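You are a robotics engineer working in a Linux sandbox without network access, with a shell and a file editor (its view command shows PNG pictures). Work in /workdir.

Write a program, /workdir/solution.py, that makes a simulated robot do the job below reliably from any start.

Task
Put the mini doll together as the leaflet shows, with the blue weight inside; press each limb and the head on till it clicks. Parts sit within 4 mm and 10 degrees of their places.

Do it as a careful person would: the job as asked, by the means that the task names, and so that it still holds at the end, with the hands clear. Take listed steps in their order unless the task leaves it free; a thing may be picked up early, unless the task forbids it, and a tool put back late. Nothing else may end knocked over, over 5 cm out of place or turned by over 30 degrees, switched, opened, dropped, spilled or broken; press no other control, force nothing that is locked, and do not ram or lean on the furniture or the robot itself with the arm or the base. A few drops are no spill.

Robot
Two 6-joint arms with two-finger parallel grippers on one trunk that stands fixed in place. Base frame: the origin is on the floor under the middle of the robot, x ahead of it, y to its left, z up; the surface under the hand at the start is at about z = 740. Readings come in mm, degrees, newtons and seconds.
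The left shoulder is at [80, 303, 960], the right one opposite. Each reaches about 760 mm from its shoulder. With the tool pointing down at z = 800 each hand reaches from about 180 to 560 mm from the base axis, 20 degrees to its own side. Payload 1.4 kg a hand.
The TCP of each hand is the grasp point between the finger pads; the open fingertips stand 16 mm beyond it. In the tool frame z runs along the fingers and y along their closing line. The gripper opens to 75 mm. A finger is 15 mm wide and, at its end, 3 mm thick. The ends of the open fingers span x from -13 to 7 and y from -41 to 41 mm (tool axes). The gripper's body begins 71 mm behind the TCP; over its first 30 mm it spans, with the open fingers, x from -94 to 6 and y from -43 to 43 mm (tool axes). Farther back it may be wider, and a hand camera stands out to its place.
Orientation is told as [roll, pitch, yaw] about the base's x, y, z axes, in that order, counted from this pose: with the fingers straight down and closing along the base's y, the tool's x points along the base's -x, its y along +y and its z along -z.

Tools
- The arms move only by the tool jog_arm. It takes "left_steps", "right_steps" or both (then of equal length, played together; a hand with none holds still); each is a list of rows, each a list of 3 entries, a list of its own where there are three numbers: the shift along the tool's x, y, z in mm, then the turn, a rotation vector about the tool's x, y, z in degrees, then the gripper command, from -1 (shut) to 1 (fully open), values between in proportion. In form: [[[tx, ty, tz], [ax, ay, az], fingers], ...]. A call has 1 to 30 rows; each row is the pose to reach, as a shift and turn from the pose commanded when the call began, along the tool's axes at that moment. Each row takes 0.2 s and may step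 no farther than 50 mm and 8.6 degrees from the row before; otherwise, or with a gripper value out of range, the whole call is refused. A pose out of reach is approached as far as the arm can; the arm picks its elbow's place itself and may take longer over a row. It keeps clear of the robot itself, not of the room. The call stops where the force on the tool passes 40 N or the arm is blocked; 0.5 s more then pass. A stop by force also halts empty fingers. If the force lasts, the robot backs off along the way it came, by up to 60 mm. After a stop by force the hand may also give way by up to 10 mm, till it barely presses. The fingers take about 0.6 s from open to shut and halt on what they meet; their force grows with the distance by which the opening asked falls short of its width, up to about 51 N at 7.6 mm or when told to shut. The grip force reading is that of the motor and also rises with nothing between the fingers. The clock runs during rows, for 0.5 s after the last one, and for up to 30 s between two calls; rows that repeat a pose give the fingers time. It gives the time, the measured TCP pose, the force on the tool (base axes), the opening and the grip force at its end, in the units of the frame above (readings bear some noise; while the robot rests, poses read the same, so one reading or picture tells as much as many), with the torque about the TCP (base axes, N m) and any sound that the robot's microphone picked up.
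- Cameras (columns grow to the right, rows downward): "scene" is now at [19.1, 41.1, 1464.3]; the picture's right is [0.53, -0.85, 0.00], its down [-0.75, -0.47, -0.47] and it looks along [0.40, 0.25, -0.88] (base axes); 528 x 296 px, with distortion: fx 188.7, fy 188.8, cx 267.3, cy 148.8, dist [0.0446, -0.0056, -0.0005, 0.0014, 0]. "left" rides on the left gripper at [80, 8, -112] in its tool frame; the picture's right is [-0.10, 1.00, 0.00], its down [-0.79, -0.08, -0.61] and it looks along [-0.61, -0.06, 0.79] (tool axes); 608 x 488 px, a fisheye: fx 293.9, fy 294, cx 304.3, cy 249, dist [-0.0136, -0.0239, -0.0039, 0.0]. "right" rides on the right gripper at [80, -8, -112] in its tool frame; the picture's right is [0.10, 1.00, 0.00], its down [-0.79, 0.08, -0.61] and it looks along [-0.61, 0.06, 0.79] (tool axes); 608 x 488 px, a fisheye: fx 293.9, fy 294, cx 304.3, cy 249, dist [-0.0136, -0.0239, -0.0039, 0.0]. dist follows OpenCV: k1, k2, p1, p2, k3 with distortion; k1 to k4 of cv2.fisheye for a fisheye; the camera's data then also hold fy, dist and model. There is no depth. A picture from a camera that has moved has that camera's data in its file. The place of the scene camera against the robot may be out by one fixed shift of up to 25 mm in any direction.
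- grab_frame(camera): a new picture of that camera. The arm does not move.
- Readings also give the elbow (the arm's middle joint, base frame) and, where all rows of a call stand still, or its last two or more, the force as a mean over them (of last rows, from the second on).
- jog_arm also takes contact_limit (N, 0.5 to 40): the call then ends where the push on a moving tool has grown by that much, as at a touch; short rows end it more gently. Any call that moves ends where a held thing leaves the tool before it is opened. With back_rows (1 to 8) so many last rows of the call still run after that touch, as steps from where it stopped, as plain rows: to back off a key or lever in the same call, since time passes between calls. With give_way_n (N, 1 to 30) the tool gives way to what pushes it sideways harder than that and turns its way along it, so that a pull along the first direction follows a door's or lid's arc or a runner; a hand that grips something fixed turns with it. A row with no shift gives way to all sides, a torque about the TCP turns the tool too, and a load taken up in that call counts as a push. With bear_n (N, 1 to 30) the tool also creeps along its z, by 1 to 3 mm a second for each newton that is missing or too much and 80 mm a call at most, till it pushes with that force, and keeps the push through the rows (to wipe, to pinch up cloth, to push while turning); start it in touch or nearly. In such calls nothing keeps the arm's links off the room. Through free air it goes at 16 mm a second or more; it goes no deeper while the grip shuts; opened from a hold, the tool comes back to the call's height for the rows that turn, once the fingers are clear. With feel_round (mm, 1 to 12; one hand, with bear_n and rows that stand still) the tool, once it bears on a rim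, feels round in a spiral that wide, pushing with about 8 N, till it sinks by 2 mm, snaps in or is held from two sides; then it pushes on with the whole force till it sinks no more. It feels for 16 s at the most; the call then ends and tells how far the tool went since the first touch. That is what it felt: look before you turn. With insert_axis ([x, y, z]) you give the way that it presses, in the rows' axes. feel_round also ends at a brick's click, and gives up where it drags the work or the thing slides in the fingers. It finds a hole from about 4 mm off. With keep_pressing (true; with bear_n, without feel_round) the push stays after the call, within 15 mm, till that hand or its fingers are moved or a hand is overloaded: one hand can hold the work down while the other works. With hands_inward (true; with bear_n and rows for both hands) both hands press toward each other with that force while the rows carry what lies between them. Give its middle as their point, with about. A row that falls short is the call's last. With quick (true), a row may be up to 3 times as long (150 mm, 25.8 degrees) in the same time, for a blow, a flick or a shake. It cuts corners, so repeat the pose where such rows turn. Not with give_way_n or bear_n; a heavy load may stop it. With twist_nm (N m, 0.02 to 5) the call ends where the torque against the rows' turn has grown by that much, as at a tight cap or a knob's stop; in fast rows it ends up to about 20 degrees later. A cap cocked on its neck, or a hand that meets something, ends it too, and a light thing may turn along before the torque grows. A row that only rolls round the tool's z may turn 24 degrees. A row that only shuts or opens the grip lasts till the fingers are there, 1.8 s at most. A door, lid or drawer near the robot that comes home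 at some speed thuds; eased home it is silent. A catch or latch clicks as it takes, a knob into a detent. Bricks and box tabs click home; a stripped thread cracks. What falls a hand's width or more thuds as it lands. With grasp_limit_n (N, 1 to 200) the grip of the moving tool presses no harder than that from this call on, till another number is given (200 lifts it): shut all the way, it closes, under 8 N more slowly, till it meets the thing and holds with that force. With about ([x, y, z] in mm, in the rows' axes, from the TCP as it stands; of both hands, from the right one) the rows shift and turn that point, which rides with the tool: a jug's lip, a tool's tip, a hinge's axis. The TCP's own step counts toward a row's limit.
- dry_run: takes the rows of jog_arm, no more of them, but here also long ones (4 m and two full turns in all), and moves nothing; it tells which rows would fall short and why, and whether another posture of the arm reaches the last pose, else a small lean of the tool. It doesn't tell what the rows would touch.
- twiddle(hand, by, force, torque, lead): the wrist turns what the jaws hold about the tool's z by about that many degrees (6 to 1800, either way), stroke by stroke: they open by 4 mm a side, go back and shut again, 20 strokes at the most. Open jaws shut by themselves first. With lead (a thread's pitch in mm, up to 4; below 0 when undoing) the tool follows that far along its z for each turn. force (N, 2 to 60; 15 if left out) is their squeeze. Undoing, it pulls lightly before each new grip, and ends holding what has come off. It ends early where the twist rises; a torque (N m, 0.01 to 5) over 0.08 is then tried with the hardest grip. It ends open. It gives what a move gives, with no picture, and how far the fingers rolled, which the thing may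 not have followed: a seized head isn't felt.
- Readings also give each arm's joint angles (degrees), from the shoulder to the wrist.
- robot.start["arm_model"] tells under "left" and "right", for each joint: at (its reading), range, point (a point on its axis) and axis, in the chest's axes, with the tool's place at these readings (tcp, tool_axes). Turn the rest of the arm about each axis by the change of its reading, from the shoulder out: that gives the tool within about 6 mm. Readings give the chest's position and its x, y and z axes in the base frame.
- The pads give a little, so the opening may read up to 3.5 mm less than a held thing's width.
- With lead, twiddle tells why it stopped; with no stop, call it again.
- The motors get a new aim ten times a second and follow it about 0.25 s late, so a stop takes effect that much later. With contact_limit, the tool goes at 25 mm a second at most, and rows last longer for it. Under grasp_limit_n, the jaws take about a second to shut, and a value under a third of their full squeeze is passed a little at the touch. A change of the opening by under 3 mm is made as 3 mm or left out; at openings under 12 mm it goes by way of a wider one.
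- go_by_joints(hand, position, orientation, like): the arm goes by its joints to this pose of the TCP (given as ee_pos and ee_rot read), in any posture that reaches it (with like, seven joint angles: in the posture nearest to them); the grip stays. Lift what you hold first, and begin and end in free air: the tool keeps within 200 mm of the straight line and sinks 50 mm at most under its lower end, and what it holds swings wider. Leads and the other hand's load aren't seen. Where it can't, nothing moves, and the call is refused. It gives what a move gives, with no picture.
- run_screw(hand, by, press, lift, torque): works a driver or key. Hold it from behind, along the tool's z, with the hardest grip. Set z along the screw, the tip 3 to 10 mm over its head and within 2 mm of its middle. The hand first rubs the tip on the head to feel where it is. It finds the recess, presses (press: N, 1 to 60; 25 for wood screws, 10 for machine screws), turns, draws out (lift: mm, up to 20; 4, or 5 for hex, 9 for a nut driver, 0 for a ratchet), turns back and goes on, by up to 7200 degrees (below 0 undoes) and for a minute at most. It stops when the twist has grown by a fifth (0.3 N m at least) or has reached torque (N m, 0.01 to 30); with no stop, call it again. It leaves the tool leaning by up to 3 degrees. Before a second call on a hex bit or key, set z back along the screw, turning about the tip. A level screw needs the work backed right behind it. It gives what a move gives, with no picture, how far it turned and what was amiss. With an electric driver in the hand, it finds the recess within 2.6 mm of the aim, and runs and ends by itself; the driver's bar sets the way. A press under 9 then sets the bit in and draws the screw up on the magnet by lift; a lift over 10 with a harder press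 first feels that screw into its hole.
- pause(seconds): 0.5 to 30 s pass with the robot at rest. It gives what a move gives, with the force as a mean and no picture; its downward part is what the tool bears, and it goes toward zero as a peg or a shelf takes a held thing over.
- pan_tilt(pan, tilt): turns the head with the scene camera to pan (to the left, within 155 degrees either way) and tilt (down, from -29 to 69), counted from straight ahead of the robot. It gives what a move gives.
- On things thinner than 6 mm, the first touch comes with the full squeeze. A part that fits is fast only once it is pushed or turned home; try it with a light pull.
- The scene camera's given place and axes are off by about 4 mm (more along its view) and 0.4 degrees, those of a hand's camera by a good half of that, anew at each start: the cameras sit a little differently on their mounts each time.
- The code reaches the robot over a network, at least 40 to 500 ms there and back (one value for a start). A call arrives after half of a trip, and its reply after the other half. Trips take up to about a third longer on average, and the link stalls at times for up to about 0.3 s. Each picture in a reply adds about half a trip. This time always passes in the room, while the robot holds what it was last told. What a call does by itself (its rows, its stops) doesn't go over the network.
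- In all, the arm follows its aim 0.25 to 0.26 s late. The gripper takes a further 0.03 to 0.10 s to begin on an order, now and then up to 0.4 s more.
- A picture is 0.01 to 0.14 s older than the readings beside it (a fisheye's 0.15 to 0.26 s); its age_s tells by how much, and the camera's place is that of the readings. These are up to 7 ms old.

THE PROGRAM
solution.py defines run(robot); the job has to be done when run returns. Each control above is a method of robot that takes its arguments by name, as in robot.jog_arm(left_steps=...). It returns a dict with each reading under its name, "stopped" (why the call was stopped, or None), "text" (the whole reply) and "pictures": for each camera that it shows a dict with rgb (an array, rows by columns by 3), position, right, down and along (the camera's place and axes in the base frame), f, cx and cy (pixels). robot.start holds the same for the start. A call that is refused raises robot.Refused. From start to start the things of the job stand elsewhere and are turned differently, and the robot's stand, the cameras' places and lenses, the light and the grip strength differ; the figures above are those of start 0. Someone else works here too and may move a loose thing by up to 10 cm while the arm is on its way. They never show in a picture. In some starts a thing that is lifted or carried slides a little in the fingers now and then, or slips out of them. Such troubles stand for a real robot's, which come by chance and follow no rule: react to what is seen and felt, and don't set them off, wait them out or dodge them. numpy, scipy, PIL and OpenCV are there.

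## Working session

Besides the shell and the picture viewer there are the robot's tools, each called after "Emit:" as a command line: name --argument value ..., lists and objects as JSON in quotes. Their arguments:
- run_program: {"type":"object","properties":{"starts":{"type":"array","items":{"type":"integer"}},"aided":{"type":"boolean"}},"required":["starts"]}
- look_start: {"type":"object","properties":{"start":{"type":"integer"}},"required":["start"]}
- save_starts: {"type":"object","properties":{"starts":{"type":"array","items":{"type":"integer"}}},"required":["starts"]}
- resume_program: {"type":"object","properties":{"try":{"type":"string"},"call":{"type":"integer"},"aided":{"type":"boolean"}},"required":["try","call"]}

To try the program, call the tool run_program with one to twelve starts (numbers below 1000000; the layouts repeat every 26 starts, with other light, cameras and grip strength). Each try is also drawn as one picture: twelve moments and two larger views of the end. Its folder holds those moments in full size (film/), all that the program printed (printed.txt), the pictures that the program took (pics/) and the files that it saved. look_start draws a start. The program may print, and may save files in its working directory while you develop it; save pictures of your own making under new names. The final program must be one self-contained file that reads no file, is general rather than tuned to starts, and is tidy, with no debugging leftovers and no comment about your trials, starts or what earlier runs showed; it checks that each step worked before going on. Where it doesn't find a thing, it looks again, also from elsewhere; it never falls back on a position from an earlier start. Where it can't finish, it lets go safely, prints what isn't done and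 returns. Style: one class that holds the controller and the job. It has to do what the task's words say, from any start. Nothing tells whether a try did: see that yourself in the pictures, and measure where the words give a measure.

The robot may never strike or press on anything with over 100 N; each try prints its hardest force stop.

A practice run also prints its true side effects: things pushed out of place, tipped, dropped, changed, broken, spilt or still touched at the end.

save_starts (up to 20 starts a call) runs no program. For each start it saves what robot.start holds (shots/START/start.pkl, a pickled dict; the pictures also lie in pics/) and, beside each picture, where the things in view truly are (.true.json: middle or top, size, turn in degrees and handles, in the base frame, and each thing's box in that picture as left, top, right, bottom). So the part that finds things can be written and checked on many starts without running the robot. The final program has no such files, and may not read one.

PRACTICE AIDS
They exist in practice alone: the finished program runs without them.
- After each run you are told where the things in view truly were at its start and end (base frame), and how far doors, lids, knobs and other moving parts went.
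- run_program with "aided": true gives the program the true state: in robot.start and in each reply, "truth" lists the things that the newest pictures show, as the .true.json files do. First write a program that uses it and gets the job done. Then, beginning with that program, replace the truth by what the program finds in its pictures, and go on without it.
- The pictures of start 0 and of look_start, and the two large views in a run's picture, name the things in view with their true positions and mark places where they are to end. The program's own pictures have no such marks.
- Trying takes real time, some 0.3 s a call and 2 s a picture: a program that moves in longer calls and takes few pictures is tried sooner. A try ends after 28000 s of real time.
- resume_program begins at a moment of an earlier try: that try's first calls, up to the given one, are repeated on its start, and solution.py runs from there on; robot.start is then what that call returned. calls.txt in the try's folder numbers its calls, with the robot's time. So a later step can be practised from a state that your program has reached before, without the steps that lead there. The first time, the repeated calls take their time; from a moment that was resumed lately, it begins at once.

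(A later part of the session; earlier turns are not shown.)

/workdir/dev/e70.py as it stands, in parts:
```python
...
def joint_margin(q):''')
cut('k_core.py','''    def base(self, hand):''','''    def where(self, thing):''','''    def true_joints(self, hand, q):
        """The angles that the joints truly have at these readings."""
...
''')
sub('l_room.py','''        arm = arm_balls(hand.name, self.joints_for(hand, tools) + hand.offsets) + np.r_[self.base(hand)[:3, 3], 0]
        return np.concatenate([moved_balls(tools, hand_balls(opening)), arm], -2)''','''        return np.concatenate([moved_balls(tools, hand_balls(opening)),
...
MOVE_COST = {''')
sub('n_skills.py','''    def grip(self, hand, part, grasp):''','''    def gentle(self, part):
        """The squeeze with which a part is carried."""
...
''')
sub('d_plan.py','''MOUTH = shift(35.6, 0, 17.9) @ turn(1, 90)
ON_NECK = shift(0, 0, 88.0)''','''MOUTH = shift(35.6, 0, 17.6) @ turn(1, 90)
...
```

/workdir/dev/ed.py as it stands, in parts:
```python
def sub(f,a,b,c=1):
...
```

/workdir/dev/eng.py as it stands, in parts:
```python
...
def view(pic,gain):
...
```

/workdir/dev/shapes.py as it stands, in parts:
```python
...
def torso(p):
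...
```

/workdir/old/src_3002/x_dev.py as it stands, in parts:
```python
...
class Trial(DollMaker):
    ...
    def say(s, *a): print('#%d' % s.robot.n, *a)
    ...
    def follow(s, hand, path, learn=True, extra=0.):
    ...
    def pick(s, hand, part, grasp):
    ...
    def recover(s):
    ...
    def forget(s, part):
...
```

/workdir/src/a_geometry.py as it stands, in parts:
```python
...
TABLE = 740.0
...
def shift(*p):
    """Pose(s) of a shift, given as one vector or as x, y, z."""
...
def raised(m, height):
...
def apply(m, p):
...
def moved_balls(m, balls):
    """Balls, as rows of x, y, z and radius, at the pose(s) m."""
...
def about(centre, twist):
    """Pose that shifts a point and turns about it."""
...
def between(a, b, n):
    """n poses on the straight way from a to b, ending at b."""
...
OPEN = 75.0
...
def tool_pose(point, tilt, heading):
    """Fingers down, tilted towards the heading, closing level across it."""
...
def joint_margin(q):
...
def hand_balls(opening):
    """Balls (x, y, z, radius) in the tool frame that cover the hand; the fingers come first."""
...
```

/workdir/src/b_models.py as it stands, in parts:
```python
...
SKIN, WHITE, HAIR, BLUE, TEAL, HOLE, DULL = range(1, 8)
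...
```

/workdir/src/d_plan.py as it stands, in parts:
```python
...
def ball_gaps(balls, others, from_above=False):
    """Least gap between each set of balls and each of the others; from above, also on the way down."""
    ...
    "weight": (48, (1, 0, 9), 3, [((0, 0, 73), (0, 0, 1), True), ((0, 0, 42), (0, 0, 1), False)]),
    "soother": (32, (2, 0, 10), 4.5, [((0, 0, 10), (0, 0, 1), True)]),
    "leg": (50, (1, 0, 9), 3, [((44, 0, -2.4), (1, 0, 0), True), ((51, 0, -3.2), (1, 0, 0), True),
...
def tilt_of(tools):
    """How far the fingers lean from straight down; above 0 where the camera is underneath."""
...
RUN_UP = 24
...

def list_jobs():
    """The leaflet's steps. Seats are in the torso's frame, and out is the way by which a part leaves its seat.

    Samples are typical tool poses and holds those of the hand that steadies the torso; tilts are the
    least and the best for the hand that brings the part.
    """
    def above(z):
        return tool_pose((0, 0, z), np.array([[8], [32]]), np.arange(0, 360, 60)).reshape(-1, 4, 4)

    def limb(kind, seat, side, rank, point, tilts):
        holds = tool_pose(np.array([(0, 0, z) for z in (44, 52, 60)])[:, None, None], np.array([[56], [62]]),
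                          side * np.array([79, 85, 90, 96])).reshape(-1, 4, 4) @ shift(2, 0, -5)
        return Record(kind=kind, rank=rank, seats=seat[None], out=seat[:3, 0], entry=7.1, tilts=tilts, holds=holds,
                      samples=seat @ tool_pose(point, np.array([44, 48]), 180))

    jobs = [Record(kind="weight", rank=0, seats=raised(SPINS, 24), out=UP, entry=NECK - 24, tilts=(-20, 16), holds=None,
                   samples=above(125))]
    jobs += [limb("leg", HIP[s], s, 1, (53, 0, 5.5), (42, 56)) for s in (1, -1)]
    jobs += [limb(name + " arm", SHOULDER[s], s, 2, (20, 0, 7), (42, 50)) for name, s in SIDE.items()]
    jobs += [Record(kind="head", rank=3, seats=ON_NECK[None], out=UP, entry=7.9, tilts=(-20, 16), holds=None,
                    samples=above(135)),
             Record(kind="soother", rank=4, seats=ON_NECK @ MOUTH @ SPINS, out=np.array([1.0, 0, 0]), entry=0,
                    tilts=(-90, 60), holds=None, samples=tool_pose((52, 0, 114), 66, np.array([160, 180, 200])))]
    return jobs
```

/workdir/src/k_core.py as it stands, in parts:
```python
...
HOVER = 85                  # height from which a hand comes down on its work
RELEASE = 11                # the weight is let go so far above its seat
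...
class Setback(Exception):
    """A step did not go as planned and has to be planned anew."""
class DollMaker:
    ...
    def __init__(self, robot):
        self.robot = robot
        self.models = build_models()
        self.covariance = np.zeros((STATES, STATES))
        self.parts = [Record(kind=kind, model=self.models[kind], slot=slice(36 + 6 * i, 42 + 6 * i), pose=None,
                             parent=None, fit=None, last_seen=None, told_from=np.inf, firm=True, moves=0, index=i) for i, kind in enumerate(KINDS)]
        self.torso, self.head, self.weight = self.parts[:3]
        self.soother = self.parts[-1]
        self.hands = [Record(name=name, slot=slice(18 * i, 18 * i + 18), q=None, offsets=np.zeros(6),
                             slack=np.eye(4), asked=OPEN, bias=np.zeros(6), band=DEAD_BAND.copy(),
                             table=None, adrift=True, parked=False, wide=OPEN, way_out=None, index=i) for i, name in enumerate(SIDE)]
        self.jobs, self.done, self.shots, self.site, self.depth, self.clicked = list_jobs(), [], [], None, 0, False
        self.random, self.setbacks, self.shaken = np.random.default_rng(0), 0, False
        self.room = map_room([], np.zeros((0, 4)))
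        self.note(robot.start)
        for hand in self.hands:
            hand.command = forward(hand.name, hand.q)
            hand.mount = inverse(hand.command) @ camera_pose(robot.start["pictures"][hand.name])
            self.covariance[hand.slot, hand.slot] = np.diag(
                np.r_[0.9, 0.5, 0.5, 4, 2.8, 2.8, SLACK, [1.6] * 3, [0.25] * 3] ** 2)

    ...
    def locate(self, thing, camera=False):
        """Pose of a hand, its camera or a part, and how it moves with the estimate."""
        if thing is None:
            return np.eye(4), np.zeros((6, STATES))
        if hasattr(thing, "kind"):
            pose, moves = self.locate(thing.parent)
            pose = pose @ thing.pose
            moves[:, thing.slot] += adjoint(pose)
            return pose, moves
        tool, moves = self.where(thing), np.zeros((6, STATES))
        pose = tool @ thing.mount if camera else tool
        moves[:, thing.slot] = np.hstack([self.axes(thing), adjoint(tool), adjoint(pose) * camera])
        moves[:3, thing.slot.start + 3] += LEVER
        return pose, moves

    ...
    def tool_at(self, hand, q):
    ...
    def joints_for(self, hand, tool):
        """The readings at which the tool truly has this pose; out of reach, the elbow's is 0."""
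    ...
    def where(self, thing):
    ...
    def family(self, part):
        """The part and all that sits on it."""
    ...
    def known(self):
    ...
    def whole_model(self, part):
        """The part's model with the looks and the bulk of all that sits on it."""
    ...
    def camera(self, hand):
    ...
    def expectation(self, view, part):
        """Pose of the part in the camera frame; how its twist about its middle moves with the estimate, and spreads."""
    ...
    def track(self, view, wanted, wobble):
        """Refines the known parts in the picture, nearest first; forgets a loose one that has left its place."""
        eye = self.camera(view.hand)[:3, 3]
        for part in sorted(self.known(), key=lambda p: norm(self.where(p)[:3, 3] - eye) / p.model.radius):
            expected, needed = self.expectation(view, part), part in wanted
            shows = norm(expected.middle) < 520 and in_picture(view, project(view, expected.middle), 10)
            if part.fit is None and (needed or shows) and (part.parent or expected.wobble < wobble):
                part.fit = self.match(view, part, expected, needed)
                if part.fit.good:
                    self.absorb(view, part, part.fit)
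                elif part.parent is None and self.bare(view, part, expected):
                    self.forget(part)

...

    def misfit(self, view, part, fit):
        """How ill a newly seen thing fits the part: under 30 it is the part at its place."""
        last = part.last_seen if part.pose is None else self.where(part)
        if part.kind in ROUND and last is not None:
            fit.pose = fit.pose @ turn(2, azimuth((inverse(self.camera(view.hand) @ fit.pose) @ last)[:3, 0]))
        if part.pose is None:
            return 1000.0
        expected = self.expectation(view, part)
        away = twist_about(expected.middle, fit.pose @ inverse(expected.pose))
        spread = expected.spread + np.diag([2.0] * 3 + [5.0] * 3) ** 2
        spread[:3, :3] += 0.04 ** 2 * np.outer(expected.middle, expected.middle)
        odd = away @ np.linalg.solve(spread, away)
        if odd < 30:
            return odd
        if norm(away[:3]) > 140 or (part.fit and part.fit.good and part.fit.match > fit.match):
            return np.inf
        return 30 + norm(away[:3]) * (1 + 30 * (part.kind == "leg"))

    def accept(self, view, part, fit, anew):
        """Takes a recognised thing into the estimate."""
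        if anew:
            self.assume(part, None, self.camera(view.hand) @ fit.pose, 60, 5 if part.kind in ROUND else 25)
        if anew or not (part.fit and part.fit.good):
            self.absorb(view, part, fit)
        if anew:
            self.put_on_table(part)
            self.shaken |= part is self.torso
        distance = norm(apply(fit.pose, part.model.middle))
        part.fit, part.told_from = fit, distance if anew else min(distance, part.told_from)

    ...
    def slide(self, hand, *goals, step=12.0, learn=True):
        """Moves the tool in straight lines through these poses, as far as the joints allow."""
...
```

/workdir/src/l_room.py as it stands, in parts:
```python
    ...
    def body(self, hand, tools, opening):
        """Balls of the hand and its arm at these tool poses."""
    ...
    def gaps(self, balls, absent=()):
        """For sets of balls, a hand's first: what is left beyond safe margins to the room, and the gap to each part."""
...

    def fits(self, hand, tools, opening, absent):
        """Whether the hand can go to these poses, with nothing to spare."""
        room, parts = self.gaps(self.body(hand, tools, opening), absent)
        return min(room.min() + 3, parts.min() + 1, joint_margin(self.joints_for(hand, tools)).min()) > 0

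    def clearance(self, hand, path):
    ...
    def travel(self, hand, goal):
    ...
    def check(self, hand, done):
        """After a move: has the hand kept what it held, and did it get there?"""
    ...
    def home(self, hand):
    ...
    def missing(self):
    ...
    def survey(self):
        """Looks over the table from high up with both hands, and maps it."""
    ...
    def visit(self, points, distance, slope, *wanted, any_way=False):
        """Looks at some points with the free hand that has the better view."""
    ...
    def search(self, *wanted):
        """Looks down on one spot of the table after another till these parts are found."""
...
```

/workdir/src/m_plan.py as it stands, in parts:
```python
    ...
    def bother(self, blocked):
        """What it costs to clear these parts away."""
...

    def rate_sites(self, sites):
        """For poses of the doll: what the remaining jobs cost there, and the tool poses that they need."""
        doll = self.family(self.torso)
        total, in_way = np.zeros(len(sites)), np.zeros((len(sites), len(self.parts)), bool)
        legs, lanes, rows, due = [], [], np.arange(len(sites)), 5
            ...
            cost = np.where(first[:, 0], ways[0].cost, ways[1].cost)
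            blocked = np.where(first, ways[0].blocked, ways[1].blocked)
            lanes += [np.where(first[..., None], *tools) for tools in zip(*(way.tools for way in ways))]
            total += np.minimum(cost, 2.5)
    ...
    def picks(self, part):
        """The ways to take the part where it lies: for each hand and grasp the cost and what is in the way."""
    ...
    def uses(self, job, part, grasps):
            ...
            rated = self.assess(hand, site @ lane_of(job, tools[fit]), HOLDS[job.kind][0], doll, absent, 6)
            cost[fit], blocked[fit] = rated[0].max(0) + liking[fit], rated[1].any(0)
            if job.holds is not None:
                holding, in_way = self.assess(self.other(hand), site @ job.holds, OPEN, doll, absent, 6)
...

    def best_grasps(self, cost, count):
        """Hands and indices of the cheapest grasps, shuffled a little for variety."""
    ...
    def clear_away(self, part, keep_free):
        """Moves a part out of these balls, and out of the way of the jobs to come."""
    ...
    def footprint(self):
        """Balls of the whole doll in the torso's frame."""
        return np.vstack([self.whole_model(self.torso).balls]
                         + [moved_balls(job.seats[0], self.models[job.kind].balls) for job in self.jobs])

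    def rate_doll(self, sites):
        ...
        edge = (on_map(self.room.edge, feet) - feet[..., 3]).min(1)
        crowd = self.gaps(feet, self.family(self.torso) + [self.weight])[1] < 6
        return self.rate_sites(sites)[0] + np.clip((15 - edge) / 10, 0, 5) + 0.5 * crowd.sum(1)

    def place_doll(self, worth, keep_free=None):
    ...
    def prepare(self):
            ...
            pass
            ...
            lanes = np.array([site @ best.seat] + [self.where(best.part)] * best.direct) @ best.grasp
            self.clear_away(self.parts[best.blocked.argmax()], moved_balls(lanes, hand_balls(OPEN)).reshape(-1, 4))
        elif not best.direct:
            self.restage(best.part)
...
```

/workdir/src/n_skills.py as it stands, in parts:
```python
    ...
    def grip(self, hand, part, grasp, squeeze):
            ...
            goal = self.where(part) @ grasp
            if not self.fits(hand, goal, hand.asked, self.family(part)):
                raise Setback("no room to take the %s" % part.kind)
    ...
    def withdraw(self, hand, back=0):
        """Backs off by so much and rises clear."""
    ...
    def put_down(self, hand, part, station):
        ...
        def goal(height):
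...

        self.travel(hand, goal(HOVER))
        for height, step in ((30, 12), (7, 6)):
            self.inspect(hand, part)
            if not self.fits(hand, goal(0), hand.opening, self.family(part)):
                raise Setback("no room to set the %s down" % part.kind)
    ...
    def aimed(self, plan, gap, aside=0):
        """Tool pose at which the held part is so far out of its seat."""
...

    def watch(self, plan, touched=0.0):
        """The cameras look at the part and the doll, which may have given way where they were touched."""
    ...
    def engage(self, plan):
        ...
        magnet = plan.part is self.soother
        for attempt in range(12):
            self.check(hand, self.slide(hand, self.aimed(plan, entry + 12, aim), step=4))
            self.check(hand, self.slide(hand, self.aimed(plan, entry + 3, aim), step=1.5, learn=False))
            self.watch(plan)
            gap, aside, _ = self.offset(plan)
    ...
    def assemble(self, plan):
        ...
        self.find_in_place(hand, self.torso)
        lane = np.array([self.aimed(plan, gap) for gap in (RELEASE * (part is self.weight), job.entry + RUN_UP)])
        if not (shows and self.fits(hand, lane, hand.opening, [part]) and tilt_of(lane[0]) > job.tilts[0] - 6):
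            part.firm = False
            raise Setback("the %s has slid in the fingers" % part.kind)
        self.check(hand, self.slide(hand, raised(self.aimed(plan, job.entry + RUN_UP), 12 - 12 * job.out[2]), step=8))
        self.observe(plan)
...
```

```bash
cd /workdir; cat build.sh resume.sh src/x_e.py; cd dev; cat ed.py q.sh show.py fake.py fall.py off.py
```

```text
#!/bin/sh
cd /workdir/src; cat [a-w]_*.py "$@" > ../solution.py
#!/bin/sh
# resume.sh RUN STATE files...
r=$(ls -d runs/$1* | head -1); f=$(find $r -name "$2.pkl" | head -1); shift; shift
python3 -c "import base64,zlib;print('\nimport base64,zlib\nBLOB=zlib.decompress(base64.b64decode(%r))'%base64.b64encode(zlib.compress(open('$f','rb').read())).decode())" > src/z_blob.py
./build.sh x_dev.py z_blob.py "$@"


class E(Trial):
    def engage(s, plan):
        hand, aim = plan.hand, np.zeros(3)
        def tell():
            s.watch(plan)
            gap, aside, _ = s.offset(plan)
            s.say('gap %.2f' % gap, aside, 'head', twist_of(inverse(ON_NECK) @ s.head.pose), 'torso', twist_of(s.where(s.torso)), [(t['name'][-8:], t['centre'], t.get('tilt')) for t in s.robot.truth if 'torso' in t['name'] or 'soot' in t['name'] or 'head' in t['name']])
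            return gap, aside
        s.slide(hand, s.aimed(plan, 12, aim), step=4)
        s.slide(hand, s.aimed(plan, 4, aim), step=1.5, learn=False)
        tell()
        for g in (3, 2, 1.5, 1, 0.5, 0, -0.5, -1, -1.5):
            s.settle(hand, s.aimed(plan, g), 0.4, point=plan.part.pose[:3, 3], tries=6)
            gap, aside = tell()
            if s.clicked: break
        s.say('open', s.clicked)
        s.set_grip(hand, 32)
        s.say('opened', s.clicked)
        s.assume(plan.part, s.torso, plan.seat, 3, 5)
        for h in plan.watchers * 2: s.look(h, s.torso, plan.part)
        s.say('rest', s.offset(plan))
        raise KeyError


def run(robot):
    s = E(robot)
    try: s.step()
    except KeyError: pass
def sub(f,a,b,c=1):
    f='/workdir/src/'+f; s=open(f).read(); assert s.count(a)>=1,(f,a); assert c==0 or s.count(a)==c,(f,a,s.count(a)); open(f,'w').write(s.replace(a,b))
def cut(f,a,b,new):
    """replace from the start of a up to (not including) b"""
    f='/workdir/src/'+f; s=open(f).read(); i=s.index(a); j=s.index(b,i+1) if b else len(s); open(f,'w').write(s[:i]+new+s[j:])
#!/bin/sh
# q.sh RUN: the main events of every start of a run
for d in /workdir/runs/$1*; do echo "== $d"; sed '/^Traceback/,$d' $d/printed.txt | grep -v -e ' look ' -e ' read ' -e ' settle ' -e 'heard: snap' -e ' picked ' -e ' put ' -e ' PUT ' -e ' HOLD' -e ' JOB '| sed 's/  */ /g; s/\.[0-9]*//g' | cut -c1-150 | tr '\n' ';' | sed 's/ at \[[^]]*\]//g'; echo; done
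import sys,glob,cv2,numpy as np
run=sorted(glob.glob('/workdir/runs/%s*'%sys.argv[1]))[0];ims=[];z=None
for a in sys.argv[2:]:
    if a.startswith('z'): z=[int(x) for x in a[1:].split(',')];continue
    f=sorted(glob.glob(run+'/**/%04d_*.jpg'%int(a),recursive=True))
    if not f: print('no',a);continue
    im=cv2.imread(f[0])
    im=im[z[1]*2-z[2]*2:z[1]*2+z[2]*2,z[0]*2-z[2]*2:z[0]*2+z[2]*2] if z else im[:,120:1096]
    im=cv2.resize(im,(600,600),interpolation=cv2.INTER_AREA);cv2.putText(im,f[0].split('/')[-1][:-4],(5,20),0,.7,(0,255,255),2);ims.append(im)
n=2 if len(ims) in(2,4) else min(3,len(ims))
while len(ims)%n: ims.append(ims[0]*0)
cv2.imwrite('/workdir/tmp/a.png',np.vstack([np.hstack(ims[i:i+n]) for i in range(0,len(ims),n)]))
from off import *
import time,traceback
class Fake(DollMaker):
    def setup(s,n,seed=0):
        s.room,poses=pickle.load(open('/workdir/tmp/room%d.pkl'%n,'rb')); s.log=[]; s.n=n; s.film=[]; s.random=np.random.default_rng(seed); s.calls=0; s.looks=0
        T=truth(n); d=np.median([min((p[:3,3]-P[:3,3] for k,P in T),key=norm) for p in poses if p is not None],0)*(1,1,0)
        for p,P in zip(s.parts,poses):
            if P is None: P=shift(d)@max((Q for k,Q in T if k==p.kind),key=lambda Q:min(norm(Q[:3,3]+d-x[:3,3]) for x in poses if x is not None))
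            P=shift(P[0,3],P[1,3],TABLE)@turn(2,azimuth(P[:3,0]))@REST[p.kind]; s.assume(p,None,P,1,1)
        for h in s.hands: h.q=s.joints_for(h,s.home(h)); h.command=forward(h.name,h.q); h.parked=True; h.adrift=False; h.band*=0; h.view=Record(focal=np.array([294., 294]), centre=np.array([304., 246]), lens=[0, -.0039, -.0239, -.0136, 1], green=np.zeros((488, 608)))
    def survey(s): pass
    def refresh_map(s): pass
    def put_on_table(s,part):
        P=s.where(part)
        if (P@inverse(REST[part.kind]))[2,2]>.9: part.pose=shift(P[0,3],P[1,3],TABLE)@turn(2,azimuth(P[:3,0]))@REST[part.kind]
    def look(s,hand,*w,**k):
        s.looks+=1
        for p in s.parts: p.fit=Record(good=True)
        return True
    def follow(s,hand,path,learn=True,extra=0):
        s.calls+=1; m=joint_margin(path).min()
        if m<0: s.log.append('LIMIT%.0f'%m)
        hand.q=path[-1].copy(); hand.command=forward(hand.name,hand.q); hand.opening=hand.asked or hand.opening; return True
    def play(s,plans,**o): s.clicked=True; return True
    def watch(s,plan,t=0):
        s.looks+=2
        if plan.part is s.soother and s.offset(plan)[0]<1: s.clicked=True
    def strain(s,*a): return np.zeros(6)
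    def set_grip(s,hand,o,*a,**k): hand.opening=o or max(hand.asked-26,8); hand.asked=o; return True
    def shot(s): s.film.append(([(p.kind,moved_balls(s.where(p),p.model.balls)) for p in s.known()],[s.body(h,s.where(h),h.opening) for h in s.hands],s.log[-1]))
    def pick(s,hand,part,grasp):
        s.log.append('%s:%s(%d)'%(hand.name[0].upper(),part.kind.replace('left ','l').replace('right ','r'),round(float(tilt_of(s.where(part)@grasp))))); super().pick(hand,part,grasp); s.shot()
    def put_down(s,hand,part,st):
        s.log[-1]+='>%d,%d,%d'%(st[0,3],st[1,3],azimuth(st[:3,0])); super().put_down(hand,part,st); s.shot()
    def engage(s,plan):
        super().engage(plan); s.log[-1]+='*%d%s'%(tilt_of(s.where(plan.hand)),'' if len(plan.watchers)>1 else ' NOOBS'); s.shot()
        g=ball_gaps(*[s.body(h,s.where(h),h.opening) for h in s.hands]).min()
        if g<10: s.log.append('ARMS%.0f'%g)
    def route(s,hand,goal):
        path=super().route(hand,goal); c=s.clearance(hand,path).min()
        if c<3:
            cs=s.clearance(hand,path); k=cs.argmin(); b=s.body(hand,forward(hand.name,path[k]),hand.opening if s.held(hand) else hand.asked); room,parts=s.gaps(b,s.family(s.held(hand)) if s.held(hand) else ()); o=s.other(hand)
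            s.log.append('CLOSE%.0f[%s %d/%d room%.0f %s%.0f arms%.0f]'%(c,hand.name[0],k,len(path),room,s.parts[parts.argmin()].kind,parts.min(),ball_gaps(b,s.body(o,s.where(o),o.opening)).min()))
        return path
def draw(s):
    ims=[]
    for parts,hands,name in s.film:
        r=s.room; im=cv2.resize(np.dstack([(r.tall<0)*155,(r.edge>0)*60+r.flat*30,r.flat*(r.edge<=0)*100]).astype(np.uint8)[10:95,45:145],None,fx=4,fy=4,interpolation=0)
        def circ(b,c,t): 
            for x,y,z,q in b: cv2.circle(im,(int((y+455)*.4),int((x+5)*.4)),int(q*.4),c,t)
        for k,b in parts: circ(b,{'weight':(255,100,0),'soother':(255,255,0),'torso':(255,255,255),'head':(50,80,160)}.get(k,(120,160,255)),-1)
        for b in hands: circ(b[::2],(160,160,160),1)
        ims.append(im[::-1,::-1].copy())
    sheet(ims,[f[2] for f in s.film],n=5)
def job(n,seed=0,show=False):
    s=maker(survey_replies(0)[0],Fake); s.setup(n,seed); t=time.time()
    try:
        for i in range(24):
            if not s.jobs: break
            plan=s.prepare()
            if plan: s.assemble(plan)
    except Setback as e:
        s.log.append('SETBACK %s'%e)
        if show: traceback.print_exc()
    print('%2d %3.0fs moves %d left %d |'%(n,time.time()-t,sum('>' in l for l in s.log),len(s.jobs)),' '.join(s.log),flush=True)
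    if show: draw(s); print(s.calls,s.looks)
    return s
def j2(n): job(n%26,n//26)
if __name__=='__main__':
    if len(sys.argv)==2: job(int(sys.argv[1])%26,int(sys.argv[1])//26,True)
    else:
        from multiprocessing import Pool
        Pool(2).map(j2,[int(a) for a in sys.argv[1:]] or range(26),1)
from fake import *
import fake
CASES={'weight':(2,turn(1,90)),'leg':(3,turn(0,100)),'arm':(5,turn(0,180)),'head':(1,turn(1,-100)@turn(2,40)),'torso':(0,turn(1,-90)),'soother':(7,turn(1,113))}
class Fallen(Fake):
    def setup(s,n,seed=0):
        super().setup(n,seed); k,R=CASES[CASE[0]]; p=s.parts[k]; m=apply(p.pose,p.model.middle)
        P=turn(2,s.random.uniform(0,360)+n*50)@R; P=shift(*(m-apply(P,p.model.middle))[:2],TABLE-apply(P,p.model.hull)[:,2].min())@P; p.pose=P
    def put_on_table(s,part):
        P=s.where(part); Q=P@inverse(REST[part.kind]); a=np.arccos(min(Q[2,2],1))/RAD
        if a>1: s.log[-1]+='(tip%d)'%a
        if a<SETTLES[part.kind]+1: part.pose=shift(P[0,3],P[1,3],TABLE)@turn(2,np.arctan2(Q[1,0]-Q[0,1],Q[0,0]+Q[1,1])/RAD)@REST[part.kind]
    def find_in_place(s,hand,part): pass
fake.Fake=Fallen; CASE=[None]
def j(a):
    CASE[0]=a[0]; import io,contextlib; f=io.StringIO()
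    with contextlib.redirect_stdout(f): s=job(a[1])
    key={'arm':'larm'}.get(a[0],a[0]); print(a[0],f.getvalue().split('|')[0],*[l for l in s.log if key in l or 'SETB' in l],flush=True)
from multiprocessing import Pool
Pool(2).map(j,[(c,n) for c in sys.argv[1].split(',') for n in map(int,sys.argv[2:])],1)
"""offline access to logged states and pictures"""
import sys,glob,pickle,cv2,numpy as np,os
src=''.join(open(f).read() for f in sorted(glob.glob('/workdir/src/[a-w]_*.py')))+open('/workdir/src/x_dev.py').read()
exec(compile(src,'all','exec'),globals())
_M=None
def blank():
    global _M
    s=Trial.__new__(Trial); s.robot=Record(n=0)
    if _M is None: _M=build_models()
    s.models=_M; return s
def rundir(run): return sorted(glob.glob('/workdir/runs/%s*'%run))[0]
def state(run,name):
    s=blank(); f=glob.glob(rundir(run)+'/**/%s.pkl'%(name if isinstance(name,str) else '%04d'%name),recursive=True)[0]
    s.load(open(f,'rb').read()); return s
def pic(run,n):
    p=pickle.load(open(glob.glob(rundir(run)+'/**/%04d.pic'%n,recursive=True)[0],'rb')); p['rgb']=cv2.imdecode(p['rgb'],1); return p
def both(run,n):
    s=state(run,n); p=pic(run,n); h=s.hands[p['hand']=='right']; v=make_view(p,h.table); v.hand=h; return s,v
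def overlay(s,v,fits,k=3,reach=3):
    im=cv2.resize((255*(v.rgb/255.)**.7).astype(np.uint8),None,fx=k,fy=k,interpolation=cv2.INTER_CUBIC); pts=[]
    for p,pose in fits:
        l=outline(v,p.model,pose,s.surroundings(v,p))
        if len(l.point)<3: continue
        find_edges(v,l,reach); uvs=project(v,l.point); pts.append(uvs)
        for uv,q,o in zip(uvs,l.sure,l.offset):
            cv2.circle(im,tuple(np.round(uv*k+(k-1)/2).astype(int).tolist()),1,(80,80,255) if q<.3 else (0,255,0) if abs(o)<1 else (255,0,0),-1)
    if not pts: return cv2.resize(im,(600,600))[...,::-1].copy()
    pts=np.vstack(pts); c=(pts.min(0)+pts.max(0))/2; r=max((pts.max(0)-pts.min(0)).max()/2+12,30)
    return cv2.resize(cv2.getRectSubPix(im,(int(2*r*k),)*2,tuple((c*k).tolist())),(600,600),interpolation=cv2.INTER_AREA)[...,::-1].copy()
def sheet(ims,names=None,n=3,f='/workdir/tmp/a.png'):
    for im,t in zip(ims,names or []): cv2.putText(im,t,(5,20),0,.6,(0,255,255),2)
    while len(ims)%n: ims.append(ims[0]*0)
    cv2.imwrite(f,np.vstack([np.hstack(ims[i:i+n]) for i in range(0,len(ims),n)]))
LAY=pickle.load(open('/workdir/tmp/layouts.pkl','rb'))
def truth(n): return [true_pose(t) for t in LAY[n%26] if 'shirt' not in t['name'] and 'leaf' not in t['name']]
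def reading(name,q,opening=75.):
    tool=forward(name,q); r=tool@DOWN
    return {name+'_ee_pos':tool[:3,3],name+'_ee_rot':np.array([np.arctan2(r[2,1],r[2,2]),-np.arcsin(r[2,0]),np.arctan2(r[1,0],r[0,0])])/RAD,name+'_grip_width':opening,name+'_contact_force':[0,0,0]}
def survey_replies(n):
    d='/workdir/runs/%s_start%d'%('025' if n<12 else '026' if n<24 else '027',n); out=[]
    for f in sorted(glob.glob(d+'/dbg/*.pic')):
        st=pickle.loads(pickle.loads(open(f[:-4]+'.pkl','rb').read())[1]); p=pickle.load(open(f,'rb')); p['rgb']=cv2.imdecode(p['rgb'],1)
        r={'pictures':{p['hand']:p},'hand':p['hand'],'name':f[-8:-4],'mounts':[h.mount for h in st['hands']]}
        for h in st['hands']: r.update(reading(h.name,h.q,h.opening))
        out.append(r)
    return out
def maker(first,cls=None):
    """a DollMaker that starts at these readings"""
    blank(); globals()['build_models']=lambda:_M
    start=dict(first,pictures={})
    for name,m in zip(SIDE,first['mounts']):
        c=shift(first[name+'_ee_pos'])@turn(2,first[name+'_ee_rot'][2])@turn(1,first[name+'_ee_rot'][1])@turn(0,first[name+'_ee_rot'][0])@DOWN@m
        start['pictures'][name]=dict(position=c[:3,3],along=c[:3,2],down=c[:3,1])
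    return (cls or DollMaker)(Record(start=start))
```

```bash
cd /workdir/runs; for d in 04[0-5]*; do grep -H -A1 -e "Setback" $d/printed.txt | grep -v '^--' | sed 's/printed.txt.//' | paste - - | sed 's/\t[^ ]*\// /' | cut -c1-230; done | head -70
```

```text
040_start0/Setback: the torso slipped out #41 RECOVER [('prepare', 2206), ('prepare', 1780), ('place_doll', 1747), ('move', 1692), ('pick', 2198), ('pick', 1838), ('check', 1461)]
040_start0/Setback: not found: torso #98 RECOVER []
040_start0/Setback: not found: torso #152 RECOVER []
040_start0/Setback: not found: torso #205 RECOVER []
040_start1/Setback: the soother won't enter #529 RECOVER [('assemble', 2214), ('assemble', 2007), ('engage', 1946)]
040_start1/Setback: the soother won't enter #606 RECOVER [('assemble', 2214), ('assemble', 2007), ('engage', 1946)]
040_start16/Setback: the torso is not where it was #140 RECOVER [('assemble', 2214), ('assemble', 2012), ('hold', 2208), ('hold', 1923), ('grip', 1810), ('find_in_place', 1800)]
040_start16/Setback: the torso is not where it was #180 RECOVER [('assemble', 2214), ('assemble', 2012), ('hold', 2208), ('hold', 1923), ('grip', 1810), ('find_in_place', 1800)]
040_start24/Setback: no room to take the soother #384 RECOVER [('assemble', 2214), ('assemble', 1995), ('pick', 2198), ('pick', 1835), ('grip', 1813)]
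040_start24/Setback: the soother has moved #388 RECOVER [('prepare', 2206), ('prepare', 1787), ('restage', 1711), ('move', 1692), ('pick', 2198), ('pick', 1835), ('grip', 1810), ('find_in_place', 1803)]
040_start24/Setback: the soother has moved #392 RECOVER [('assemble', 2214), ('assemble', 1995), ('pick', 2198), ('pick', 1835), ('grip', 1810), ('find_in_place', 1803)]
040_start24/Setback: the fingers missed the soother #409 RECOVER [('prepare', 2206), ('prepare', 1787), ('restage', 1711), ('move', 1692), ('pick', 2198), ('pick', 1835), ('grip', 1819)]
040_start24/Setback: the soother is not where it was #416 RECOVER [('prepare', 2206), ('prepare', 1787), ('restage', 1711), ('move', 1692), ('pick', 2198), ('pick', 1835), ('grip', 1810), ('find_in_place', 1800)]
040_start24/Setback: the soother has moved #423 RECOVER [('prepare', 2206), ('prepare', 1787), ('restage', 1711), ('move', 1692), ('pick', 2198), ('pick', 1835), ('grip', 1810), ('find_in_place', 1803)]
040_start24/Setback: the soother has moved #428 RECOVER [('assemble', 2214), ('assemble', 1995), ('pick', 2198), ('pick', 1835), ('grip', 1810), ('find_in_place', 1803)]
040_start24/Setback: the soother has moved #433 RECOVER [('prepare', 2206), ('prepare', 1787), ('restage', 1711), ('move', 1692), ('pick', 2198), ('pick', 1835), ('grip', 1810), ('find_in_place', 1803)]
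040_start24/Setback: the soother has moved #438 RECOVER [('assemble', 2214), ('assemble', 1995), ('pick', 2198), ('pick', 1835), ('grip', 1810), ('find_in_place', 1803)]
040_start24/Setback: the soother has moved #444 RECOVER [('prepare', 2206), ('prepare', 1787), ('restage', 1711), ('move', 1692), ('pick', 2198), ('pick', 1835), ('grip', 1810), ('find_in_place', 1803)]
040_start24/Setback: the torso is not where it was #449 RECOVER [('prepare', 2206), ('prepare', 1785), ('clear_away', 1721), ('place_doll', 1747), ('move', 1692), ('pick', 2198), ('pick', 1835), ('grip', 1810), ('find_in_place', 1
040_start24/Setback: not found: torso #505 RECOVER []
040_start4/Setback: the soother slipped out #485 RECOVER [('assemble', 2214), ('assemble', 2007), ('engage', 1933), ('check', 1461)]
040_start4/Setback: the left hand was stopped #491 RECOVER [('search', 1547), ('visit', 1534), ('park', 1471), ('travel', 1452), ('check', 1463)]
040_start4/Setback: the left hand was stopped #494 RECOVER [('search', 1547), ('visit', 1534), ('park', 1471), ('travel', 1452), ('check', 1463)]
040_start4/Setback: the left hand was stopped #497 RECOVER [('search', 1547), ('visit', 1534), ('park', 1471), ('travel', 1452), ('check', 1463)]
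040_start4/Setback: the left hand was stopped #500 RECOVER [('search', 1547), ('visit', 1534), ('park', 1471), ('travel', 1452), ('check', 1463)]
040_start4/Setback: the left hand was stopped #503 RECOVER [('search', 1547), ('visit', 1534), ('park', 1471), ('travel', 1452), ('check', 1463)]
040_start4/Setback: the left hand was stopped #506 RECOVER [('search', 1547), ('visit', 1534), ('park', 1471), ('travel', 1452), ('check', 1463)]
040_start4/Setback: not found: soother #567 RECOVER []
040_start4/Setback: not found: soother #632 RECOVER []
040_start8/Setback: the head has moved #447 RECOVER [('prepare', 2206), ('prepare', 1787), ('restage', 1711), ('move', 1692), ('pick', 2198), ('pick', 1835), ('grip', 1810), ('find_in_place', 1803)]
045_start0/Setback: the torso has moved #41 RECOVER [('prepare', 2256), ('prepare', 1818), ('place_doll', 1785), ('move', 1730), ('pick', 2248), ('pick', 1879), ('grip', 1854), ('find_in_place', 1843)]
045_start0/Setback: the left arm slipped out #426 RECOVER [('assemble', 2264), ('assemble', 2039), ('pick', 2248), ('pick', 1882), ('check', 1498)]
045_start2/Setback: the weight slipped out #78 RECOVER [('assemble', 2264), ('assemble', 2039), ('pick', 2248), ('pick', 1882), ('check', 1498)]
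045_start24/Setback: the head has moved #442 RECOVER [('assemble', 2264), ('assemble', 2039), ('pick', 2248), ('pick', 1879), ('grip', 1854), ('find_in_place', 1843)]
045_start3/Setback: the torso has moved #39 RECOVER [('prepare', 2256), ('prepare', 1818), ('place_doll', 1785), ('move', 1730), ('pick', 2248), ('pick', 1879), ('grip', 1854), ('find_in_place', 1843)]
045_start3/Setback: the leg slipped out #227 RECOVER [('prepare', 2256), ('prepare', 1825), ('restage', 1749), ('move', 1731), ('put_down', 2251), ('put_down', 1901), ('travel', 1489), ('check', 1498)]
045_start3/Setback: the torso is not where it was #259 RECOVER [('assemble', 2264), ('assemble', 2042), ('find_in_place', 1840)]
045_start3/Setback: the leg slipped out #266 RECOVER [('search', 1585), ('visit', 1571), ('park', 1508), ('travel', 1489), ('check', 1498)]
045_start3/Setback: the left hand was stopped #325 RECOVER [('prepare', 2256), ('prepare', 1817), ('place_doll', 1785), ('move', 1730), ('pick', 2248), ('pick', 1882), ('check', 1500)]
045_start3/Setback: the left hand was stopped #387 RECOVER [('prepare', 2256), ('prepare', 1817), ('place_doll', 1785), ('move', 1731), ('put_down', 2251), ('put_down', 1901), ('travel', 1489), ('check', 1500)]
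045_start3/Setback: the torso is not where it was #466 RECOVER [('prepare', 2256), ('prepare', 1817), ('place_doll', 1785), ('move', 1730), ('pick', 2248), ('pick', 1879), ('grip', 1854), ('find_in_place', 1840)]
045_start3/Setback: not found: torso #550 RECOVER []
045_start3/Setback: not found: torso #634 RECOVER []
045_start4/Setback: the left hand was stopped #312 RECOVER [('prepare', 2256), ('prepare', 1825), ('restage', 1749), ('move', 1730), ('pick', 2248), ('pick', 1879), ('grip', 1861), ('check', 1500)]
045_start5/Setback: the weight has slid in the fingers #91 RECOVER [('assemble', 2264), ('assemble', 2046)]
045_start5/Setback: the soother has moved #658 RECOVER [('prepare', 2256), ('prepare', 1825), ('restage', 1749), ('move', 1730), ('pick', 2248), ('pick', 1879), ('grip', 1854), ('find_in_place', 1843)]
045_start5/Setback: no room to set the soother down #693 RECOVER [('prepare', 2256), ('prepare', 1825), ('restage', 1749), ('move', 1731), ('put_down', 2251), ('put_down', 1905)]
045_start5/Setback: the soother slipped out #729 RECOVER [('assemble', 2264), ('assemble', 2039), ('pick', 2248), ('pick', 1882), ('check', 1498)]
```

```bash
cd /workdir; cp -r src old/src_3003; cd dev; cat > e71.py <<'EOF'
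from ed import *
# 1: the part's own way in
sub('d_plan.py','''                    tilts=(-90, 60), holds=None, samples=tool_pose((52, 0, 114), 66, np.array([160, 180, 200])))]
    return jobs''','''                    tilts=(-90, 60), holds=None, samples=tool_pose((52, 0, 114), 66, np.array([160, 180, 200])))]
    for job in jobs:
        way_in = shift(np.outer([0, job.entry + RUN_UP], job.out)) @ job.seats[0]
        job.sweep = moved_balls(way_in, models[job.kind].balls).reshape(-1, 4)
    return jobs''')
sub('d_plan.py','def list_jobs():','def list_jobs(models):')
sub('d_plan.py','''least and the best for the hand that brings the part.
''','''least and the best for the hand that brings the part, and sweep covers the part on its way in.
''')
sub('k_core.py','list_jobs(), [], []','list_jobs(self.models), [], []')
sub('x_dev.py','list_jobs():','list_jobs(s.models):')
sub('m_plan.py','''    def rate_sites(self, sites):''','''    def swept(self, job, sites, absent):
        """For poses of the doll: which parts lie where this job's part has to pass."""
        return self.gaps(moved_balls(sites, job.sweep), absent)[1] < 6

    def rate_sites(self, sites):''')
sub('m_plan.py','''            blocked = np.where(first, ways[0].blocked, ways[1].blocked)
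''','''            blocked = np.where(first, ways[0].blocked, ways[1].blocked) | self.swept(job, sites, absent)
''')
sub('m_plan.py','''            cost[fit], blocked[fit] = rated[0].max(0) + liking[fit], rated[1].any(0)
''','''            cost[fit] = rated[0].max(0) + liking[fit]
            blocked[fit] = rated[1].any(0) | self.swept(job, site, doll + absent)
''')
sub('m_plan.py','''        return np.vstack([self.whole_model(self.torso).balls]
                         + [moved_balls(job.seats[0], self.models[job.kind].balls) for job in self.jobs])
''','''        return np.vstack([self.whole_model(self.torso).balls] + [job.sweep for job in self.jobs])
''')
sub('m_plan.py','''        crowd = self.gaps(feet, self.family(self.torso) + [self.weight])[1] < 6
        return self.rate_sites(sites)[0] + np.clip((15 - edge) / 10, 0, 5) + 0.5 * crowd.sum(1)
''','''        return self.rate_sites(sites)[0] + np.clip((5 - edge) / 10, 0, 5)
''')
sub('m_plan.py','''            self.clear_away(self.parts[best.blocked.argmax()], moved_balls(lanes, hand_balls(OPEN)).reshape(-1, 4))
''','''            self.clear_away(self.parts[best.blocked.argmax()], moved_balls(lanes, hand_balls(OPEN)).reshape(-1, 4))
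''')
sub('l_room.py','''    def fits(self, hand, tools, opening, absent):
        """Whether the hand can go to these poses, with nothing to spare."""
        room, parts = self.gaps(self.body(hand, tools, opening), absent)
        return min(room.min() + 3, parts.min() + 1, joint_margin(self.joints_for(hand, tools)).min()) > 0
''','''    def spare(self, hand, tools, opening, absent):
        """What the hand has to spare at these poses, in room and in its joints; below 0 it can't go there."""
        room, parts = self.gaps(self.body(hand, tools, opening), absent)
        return min(room.min() + 3, parts.min() + 1, joint_margin(self.joints_for(hand, tools)).min())
''')
sub('n_skills.py','if not self.fits(hand, goal, hand.asked, self.family(part)):','if self.spare(hand, goal, hand.asked, self.family(part)) < 0:')
sub('n_skills.py','if not self.fits(hand, goal(0), hand.opening, self.family(part)):','if self.spare(hand, goal(0), hand.opening, self.family(part)) < 0:')
sub('n_skills.py','''        lane = np.array([self.aimed(plan, gap) for gap in (RELEASE * (part is self.weight), job.entry + RUN_UP)])
        if not (shows and self.fits(hand, lane, hand.opening, [part]) and tilt_of(lane[0]) > job.tilts[0] - 6):
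            part.firm = False
            raise Setback("the %s has slid in the fingers" % part.kind)
''','''        self.check_grasp(plan, 0 if shows else -np.inf)
''')
sub('n_skills.py','''    def watch(self, plan, touched=0.0):''','''    def check_grasp(self, plan, allowance):
        """The part has to sit in the fingers so that the hand can bring it home."""
        hand, part, job = plan.hand, plan.part, plan.job
        lane = np.array([self.aimed(plan, gap) for gap in (RELEASE * (part is self.weight), job.entry + RUN_UP)])
        if min(self.spare(hand, lane, hand.opening, [part]), tilt_of(lane[0]) - job.tilts[0] + 6) + allowance < 0:
            part.firm = False
            raise Setback("the %s has slid in the fingers" % part.kind)

    def watch(self, plan, touched=0.0):''')
sub('n_skills.py','''        for attempt in range(12):
            self.check(hand, self.slide(hand, self.aimed(plan, entry + 12, aim), step=4))
''','''        for attempt in range(12):
            self.check_grasp(plan, 3)
            self.check(hand, self.slide(hand, self.aimed(plan, entry + 12, aim), step=4))
''')
# 2: unknown poses
sub('k_core.py','''            pose, moves = self.locate(thing.parent)
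            pose = pose @ thing.pose
''','''            pose, moves = self.where(thing), self.locate(thing.parent)[1]
''')
sub('k_core.py','''        if hasattr(thing, "kind"):
            return self.where(thing.parent) @ thing.pose
        return self.tool_at(thing, thing.q)
''','''        if thing in self.hands:
            return self.tool_at(thing, thing.q)
        if thing.pose is None:
            raise Setback("the %s is lost" % thing.kind)
        return self.where(thing.parent) @ thing.pose
''')
sub('k_core.py','if hasattr(thing, "kind"):','if thing in self.parts:')
sub('k_core.py','''            expected, needed = self.expectation(view, part), part in wanted
''','''            if part not in self.known():
                continue
            expected, needed = self.expectation(view, part), part in wanted
''')
# 3: pieces of the doll
sub('k_core.py','''        if part.pose is None:
            return 1000.0
''','''        if self.is_piece_of_doll(part, self.camera(view.hand) @ fit.pose):
            return np.inf
        if part.pose is None:
            return 1000.0
''')
sub('k_core.py','''    def misfit(self, view, part, fit):''','''    def is_piece_of_doll(self, part, pose):
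        """Whether what was taken for a loose part at this pose lies where the doll is."""
        if part is self.torso or part.model.colour != SKIN or self.torso.pose is None:
            return False
        doll = moved_balls(self.where(self.torso), self.whole_model(self.torso).balls)
        return np.median(ball_gaps(doll, moved_balls(pose, part.model.balls) * (1, 1, 1, 0))) < 4

    def misfit(self, view, part, fit):''')
sub('k_core.py','''            self.shaken |= part is self.torso
''','''        if anew and part is self.torso:
            self.shaken = True
            for other in self.known():
                if other.parent is None and self.is_piece_of_doll(other, other.pose):
                    other.pose = None
''')
# 5, 6
sub('d_plan.py','"soother": (32, (2, 0, 10), 4.5, [((0, 0, 10), (0, 0, 1), True)]),','"soother": (32, (2, 0, 10), 6, [((0, 0, 11), (0, 0, 1), True)]),')
sub('n_skills.py','''        self.travel(hand, goal(HOVER))
        for height, step in ((30, 12), (7, 6)):
''','''        self.travel(hand, goal(30))
        for height, step in ((16, 8), (7, 5)):
''')
EOF
python3 e71.py; cd ..; ./build.sh x_dev.py; cd dev; export OMP_NUM_THREADS=1 OPENBLAS_NUM_THREADS=1; timeout 560 python3 fake.py 0 1 2 3 4 5 6 7 8 9 10 11 2>&1 | cut -c1-420
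```

```text
 0  18s moves 2 left 0 | R:torso(24)>493,-74,-168 L:weight(40)*40 R:leg(48)*48 L:leg(48)*48 L:rarm(48)*44 L:larm(32)>372,73,-106 R:larm(48)*44 L:head(40)*40 L:soother(-24)*66
 1  24s moves 4 left 0 | L:torso(24)>490,132,178 L:weight(16)*15 R:leg(48)*48 R:leg(32)>563,-66,-178 L:leg(48)*47 L:rarm(48)*44 L:larm(24)>464,-4,-66 R:larm(48)*44 R:head(44)*44 L:soother(40)>448,-35,-58 R:soother(-24)*66
 2  20s moves 5 left 0 | L:torso(24)>508,146,179 L:weight(40)*39 L:leg(48)*47 L:soother(24)>413,41,0 R:leg(48)*48 R:larm(24)>628,-127,-115 R:larm(48)*44 L:rarm(32)>611,212,109 L:rarm(48)*43*44 R:head(24)>440,-55,136 L:head(16)*15 R:soother(-16)*73
 3  29s moves 4 left 0 | L:torso(24)>477,131,-176 L:weight(16)*15 L:leg(8)>332,150,-126 R:leg(48)*47 L:leg(24)>290,-134,34 L:leg(44)*44 CLOSE2[r 11/12 room6 weight39 arms12] R:larm(48)*44 L:rarm(24)>399,-19,175 L:rarm(48)*44 R:head(40)*39 R:soother(-24)*65
 4  19s moves 3 left 0 | L:torso(32)>475,-114,-177 L:weight(40)*39 L:leg(48)*48 R:leg(48)*48 L:rarm(48)*44 L:larm(32)>477,43,-164 R:larm(48)*43 L:head(48)*48 L:soother(32)>507,-2,-7 R:soother(-24)*66
 5  19s moves 4 left 0 | L:torso(8)>482,77,179 L:weight(16)*15 R:leg(48)*47 L:leg(48)*47 L:rarm(48)*44 R:larm(48)>519,-9,-80 R:larm(48)*44 R:head(56)>464,-91,90 L:head(24)*23 R:soother(40)>605,-210,76 R:soother(-24)*65
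 6  23s moves 3 left 0 | R:torso(24)>438,-48,-173 L:weight(24)*24 R:leg(48)*47 L:leg(24)>340,24,100 L:leg(48)*48 L:rarm(48)*44 R:head(24)>436,-192,-57 R:larm(48)*44 R:head(16)*16 L:soother(-24)*66
 7  21s moves 5 left 0 | L:torso(24)>528,71,-173 L:weight(60)>550,217,15 L:weight(24)*23 L:leg(48)*47 R:leg(48)*48 R:larm(48)>620,-146,-109 R:larm(48)*44 L:rarm(32)>619,227,138 L:rarm(48)*44 R:head(44)*43 R:soother(32)>583,-144,-49 R:soother(-24)*65
 8  19s moves 4 left 0 | L:torso(24)>499,169,-179 L:weight(16)*16 R:leg(48)*48 L:leg(48)*48 L:larm(40)>622,13,-135 R:larm(48)*44 L:rarm(40)>643,161,119 L:rarm(48)*44 R:head(32)>463,-41,174 L:head(16)*16 R:soother(-24)*65
 9  18s moves 4 left 0 | R:torso(40)>529,59,-179 L:weight(32)*31 L:leg(48)*47 R:head(24)>556,-310,152 R:leg(48)*47 L:rarm(48)*44 R:larm(32)>640,-84,-118 R:larm(48)*44 R:head(40)*39 L:soother(44)>549,188,12 L:soother(-24)*65
10  18s moves 3 left 0 | R:torso(40)>484,108,-179 L:weight(16)*16 L:leg(48)*47 R:leg(48)*48 R:larm(48)*44 L:rarm(32)>652,345,133 L:rarm(48)*44 L:head(44)*43 R:soother(32)>550,-109,-71 R:soother(-24)*65
11  14s moves 2 left 0 | L:torso(32)>516,44,-179 L:weight(24)*23 L:leg(48)*48 R:leg(48)*48 L:rarm(48)*44 L:larm(44)>423,-110,-78 R:larm(48)*43*44 R:head(32)*31 L:soother(-24)*66
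```

```bash
cd /workdir/dev; export OMP_NUM_THREADS=1 OPENBLAS_NUM_THREADS=1; timeout 570 python3 fall.py head,torso,weight,soother 0 1 2 3 2>&1 | cut -c1-420; tail -30 ../runs/045_start3/printed.txt | cut -c1-200; ls ../runs/045_start3
```

```text
head  0  19s moves 3 left 0  L:head(-32)>385,103,-114(tip14) R:head(16)*16
head  1  26s moves 6 left 0  R:head(56)>482,-11,139(tip99) L:head(52)>447,-17,-112 L:head(16)*15
head  2  19s moves 5 left 0  R:head(52)>427,-62,-176 L:head(16)*16
torso  0  15s moves 2 left 0  L:torso(32)>463,-90,-162
head  3  29s moves 5 left 0  R:head(52)>304,-160,161 L:head(16)*16
torso  2  13s moves 3 left 0  L:torso(40)>448,30,-157
torso  1  21s moves 4 left 0  L:torso(-16)>535,112,179(tip14)
weight  0  22s moves 3 left 0  L:weight(24)>356,157,35 R:weight(24)*23
torso  3  31s moves 5 left 0  L:torso(40)>377,83,-140 L:torso(24)>465,129,-174
weight  1  26s moves 5 left 0  R:weight(32)>388,67,122 L:weight(16)*16
weight  2  29s moves 7 left 0  L:weight(48)>394,300,-3(tip90) L:weight(24)>406,340,82(tip90) L:weight(-32)*57
soother  0  19s moves 3 left 0  R:soother(48)>329,110,143(tip28) L:soother(-24)*65
weight  3  33s moves 5 left 0  L:weight(-16)>379,211,-62 L:weight(16)*15
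soother  1  23s moves 5 left 0  L:soother(40)>472,0,-165(tip112) L:soother(24)>436,-13,123(tip112) R:soother(48)*25
soother  2  21s moves 6 left 0  L:soother(24)>424,201,127(tip112) L:soother(32)>427,263,101(tip113) L:soother(40)>428,301,-72(tip36) L:soother(-24)*65
soother  3  30s moves 5 left 0  R:soother(-32)>296,-292,64(tip28) R:soother(-24)*66
#550 look right True 
Setback: not found: torso
#550 RECOVER []
#555 look right True leg:0.97/183/0 lefta:0.91/172/1 right:0.94/193/1 sooth:0.95/28/0
#558 look right True leg:0.96/188/1 lefta:0.86/170/0 right:0.93/193/3 sooth:0.93/30/0
#566 look left True lefta:0.90/127/0 right:0.79/140/0
#570 look left True head:0.98/156/0 leg:1.15/184/0 lefta:0.93/193/0 right:0.90/210/0 sooth:0.89/31/0
#572 look left True leg:0.90/195/0 lefta:1.00/40/0 right:1.03/57/1 sooth:0.95/31/0
#577 look left True 
#581 look left True 
#584 look left True leg:0.93/127/1 lefta:0.90/134/0 right:0.65/157/0
#586 look left True 
#588 look left True 
#591 look left True leg:0.98/183/0 lefta:0.90/196/0 right:0.94/208/1 sooth:0.95/29/0
#594 look left True leg:0.97/154/0 lefta:0.87/110/0 right:0.91/137/0
#597 look left True !right:0.49/121/1
#602 look left True right:0.94/126/1
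#604 look left True leg:0.97/206/3 lefta:0.88/177/0 right:0.92/154/0 sooth:0.93/32/0
#607 look left True head:0.95/160/2 sooth:0.90/44/0
#612 look right True lefta:0.94/161/0 right:0.94/129/1
#615 look right True leg:0.98/157/1 lefta:0.93/131/2 right:0.93/122/2 sooth:0.97/60/0
#619 look right True 
#622 look right True head:0.97/261/0 lefta:0.94/131/0
#625 look right True 
#628 look right True head:0.97/226/1
#631 look right True 
#634 look right True 
Setback: not found: torso
#634 RECOVER []
Not fitted: leg, left arm, right arm, head, soother
calls.txt
dbg
film
film.png
pics
printed.txt
solution.py
```

```bash
cd /workdir; cat > src/x_e.py <<'EOF'


class E(Trial):
    def tell(s, part):
        key = part.kind.split()[-1]
        s.say('TRUTH', [{k: v for k, v in t.items() if k in ('centre', 'tilt', 'yaw')} for t in s.robot.truth if t['name'].endswith(key)])
    def drop(s, part, height, way):
        g = s.picks(part)
        cost = g.cost + 5 * s.bother(g.blocked)
        hand, k = s.best_grasps(cost, 1)[0]
        s.pick(hand, part, g.tools[k])
        top = raised(s.where(hand), height - 30) @ about(apply(part.pose, part.model.middle), np.r_[0, 0, 0, s.random.normal(size=3) * 6])
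        s.slide(hand, shift(-way) @ top)
        s.slide(hand, shift(way * .01) @ s.where(hand))
        path = s.joints_for(hand, between(s.where(hand), shift(way) @ top, 4))
        hand.asked = OPEN
        pose = top @ part.pose
        s.follow(hand, path)
        s.forget(part); part.last_seen = pose
        s.say('DROPPED', part.kind, height)
        s.withdraw(hand)
        spot = np.r_[apply(pose, part.model.middle)[:2], TABLE]
        for d, slope in ((290, 15), (200, 40)):
            s.visit(spot[None], d, slope, any_way=True)
            s.tell(part)
            if part.pose is not None:
                spot = apply(s.where(part), part.model.middle)
                s.say('LIES', part.kind, 'up', s.where(part)[2, :3], 'middle', spot)


def run(robot):
    s = E(robot)
    s.survey()
    if s.missing(): s.search(*s.missing())
    for k in (1, 0, 2, 3, 5, 7) * 3:
        part = s.parts[k]
        if part.pose is None: continue
        try:
            a = s.random.uniform(0, 6.28)
            s.drop(part, s.random.uniform(50, 110), 18 * np.array([np.cos(a), np.sin(a), 0]))
        except (Setback, IndexError) as e:
            s.say('Setback', e); s.recover()
EOF
./build.sh x_dev.py x_e.py
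```

```text
(no output)
```

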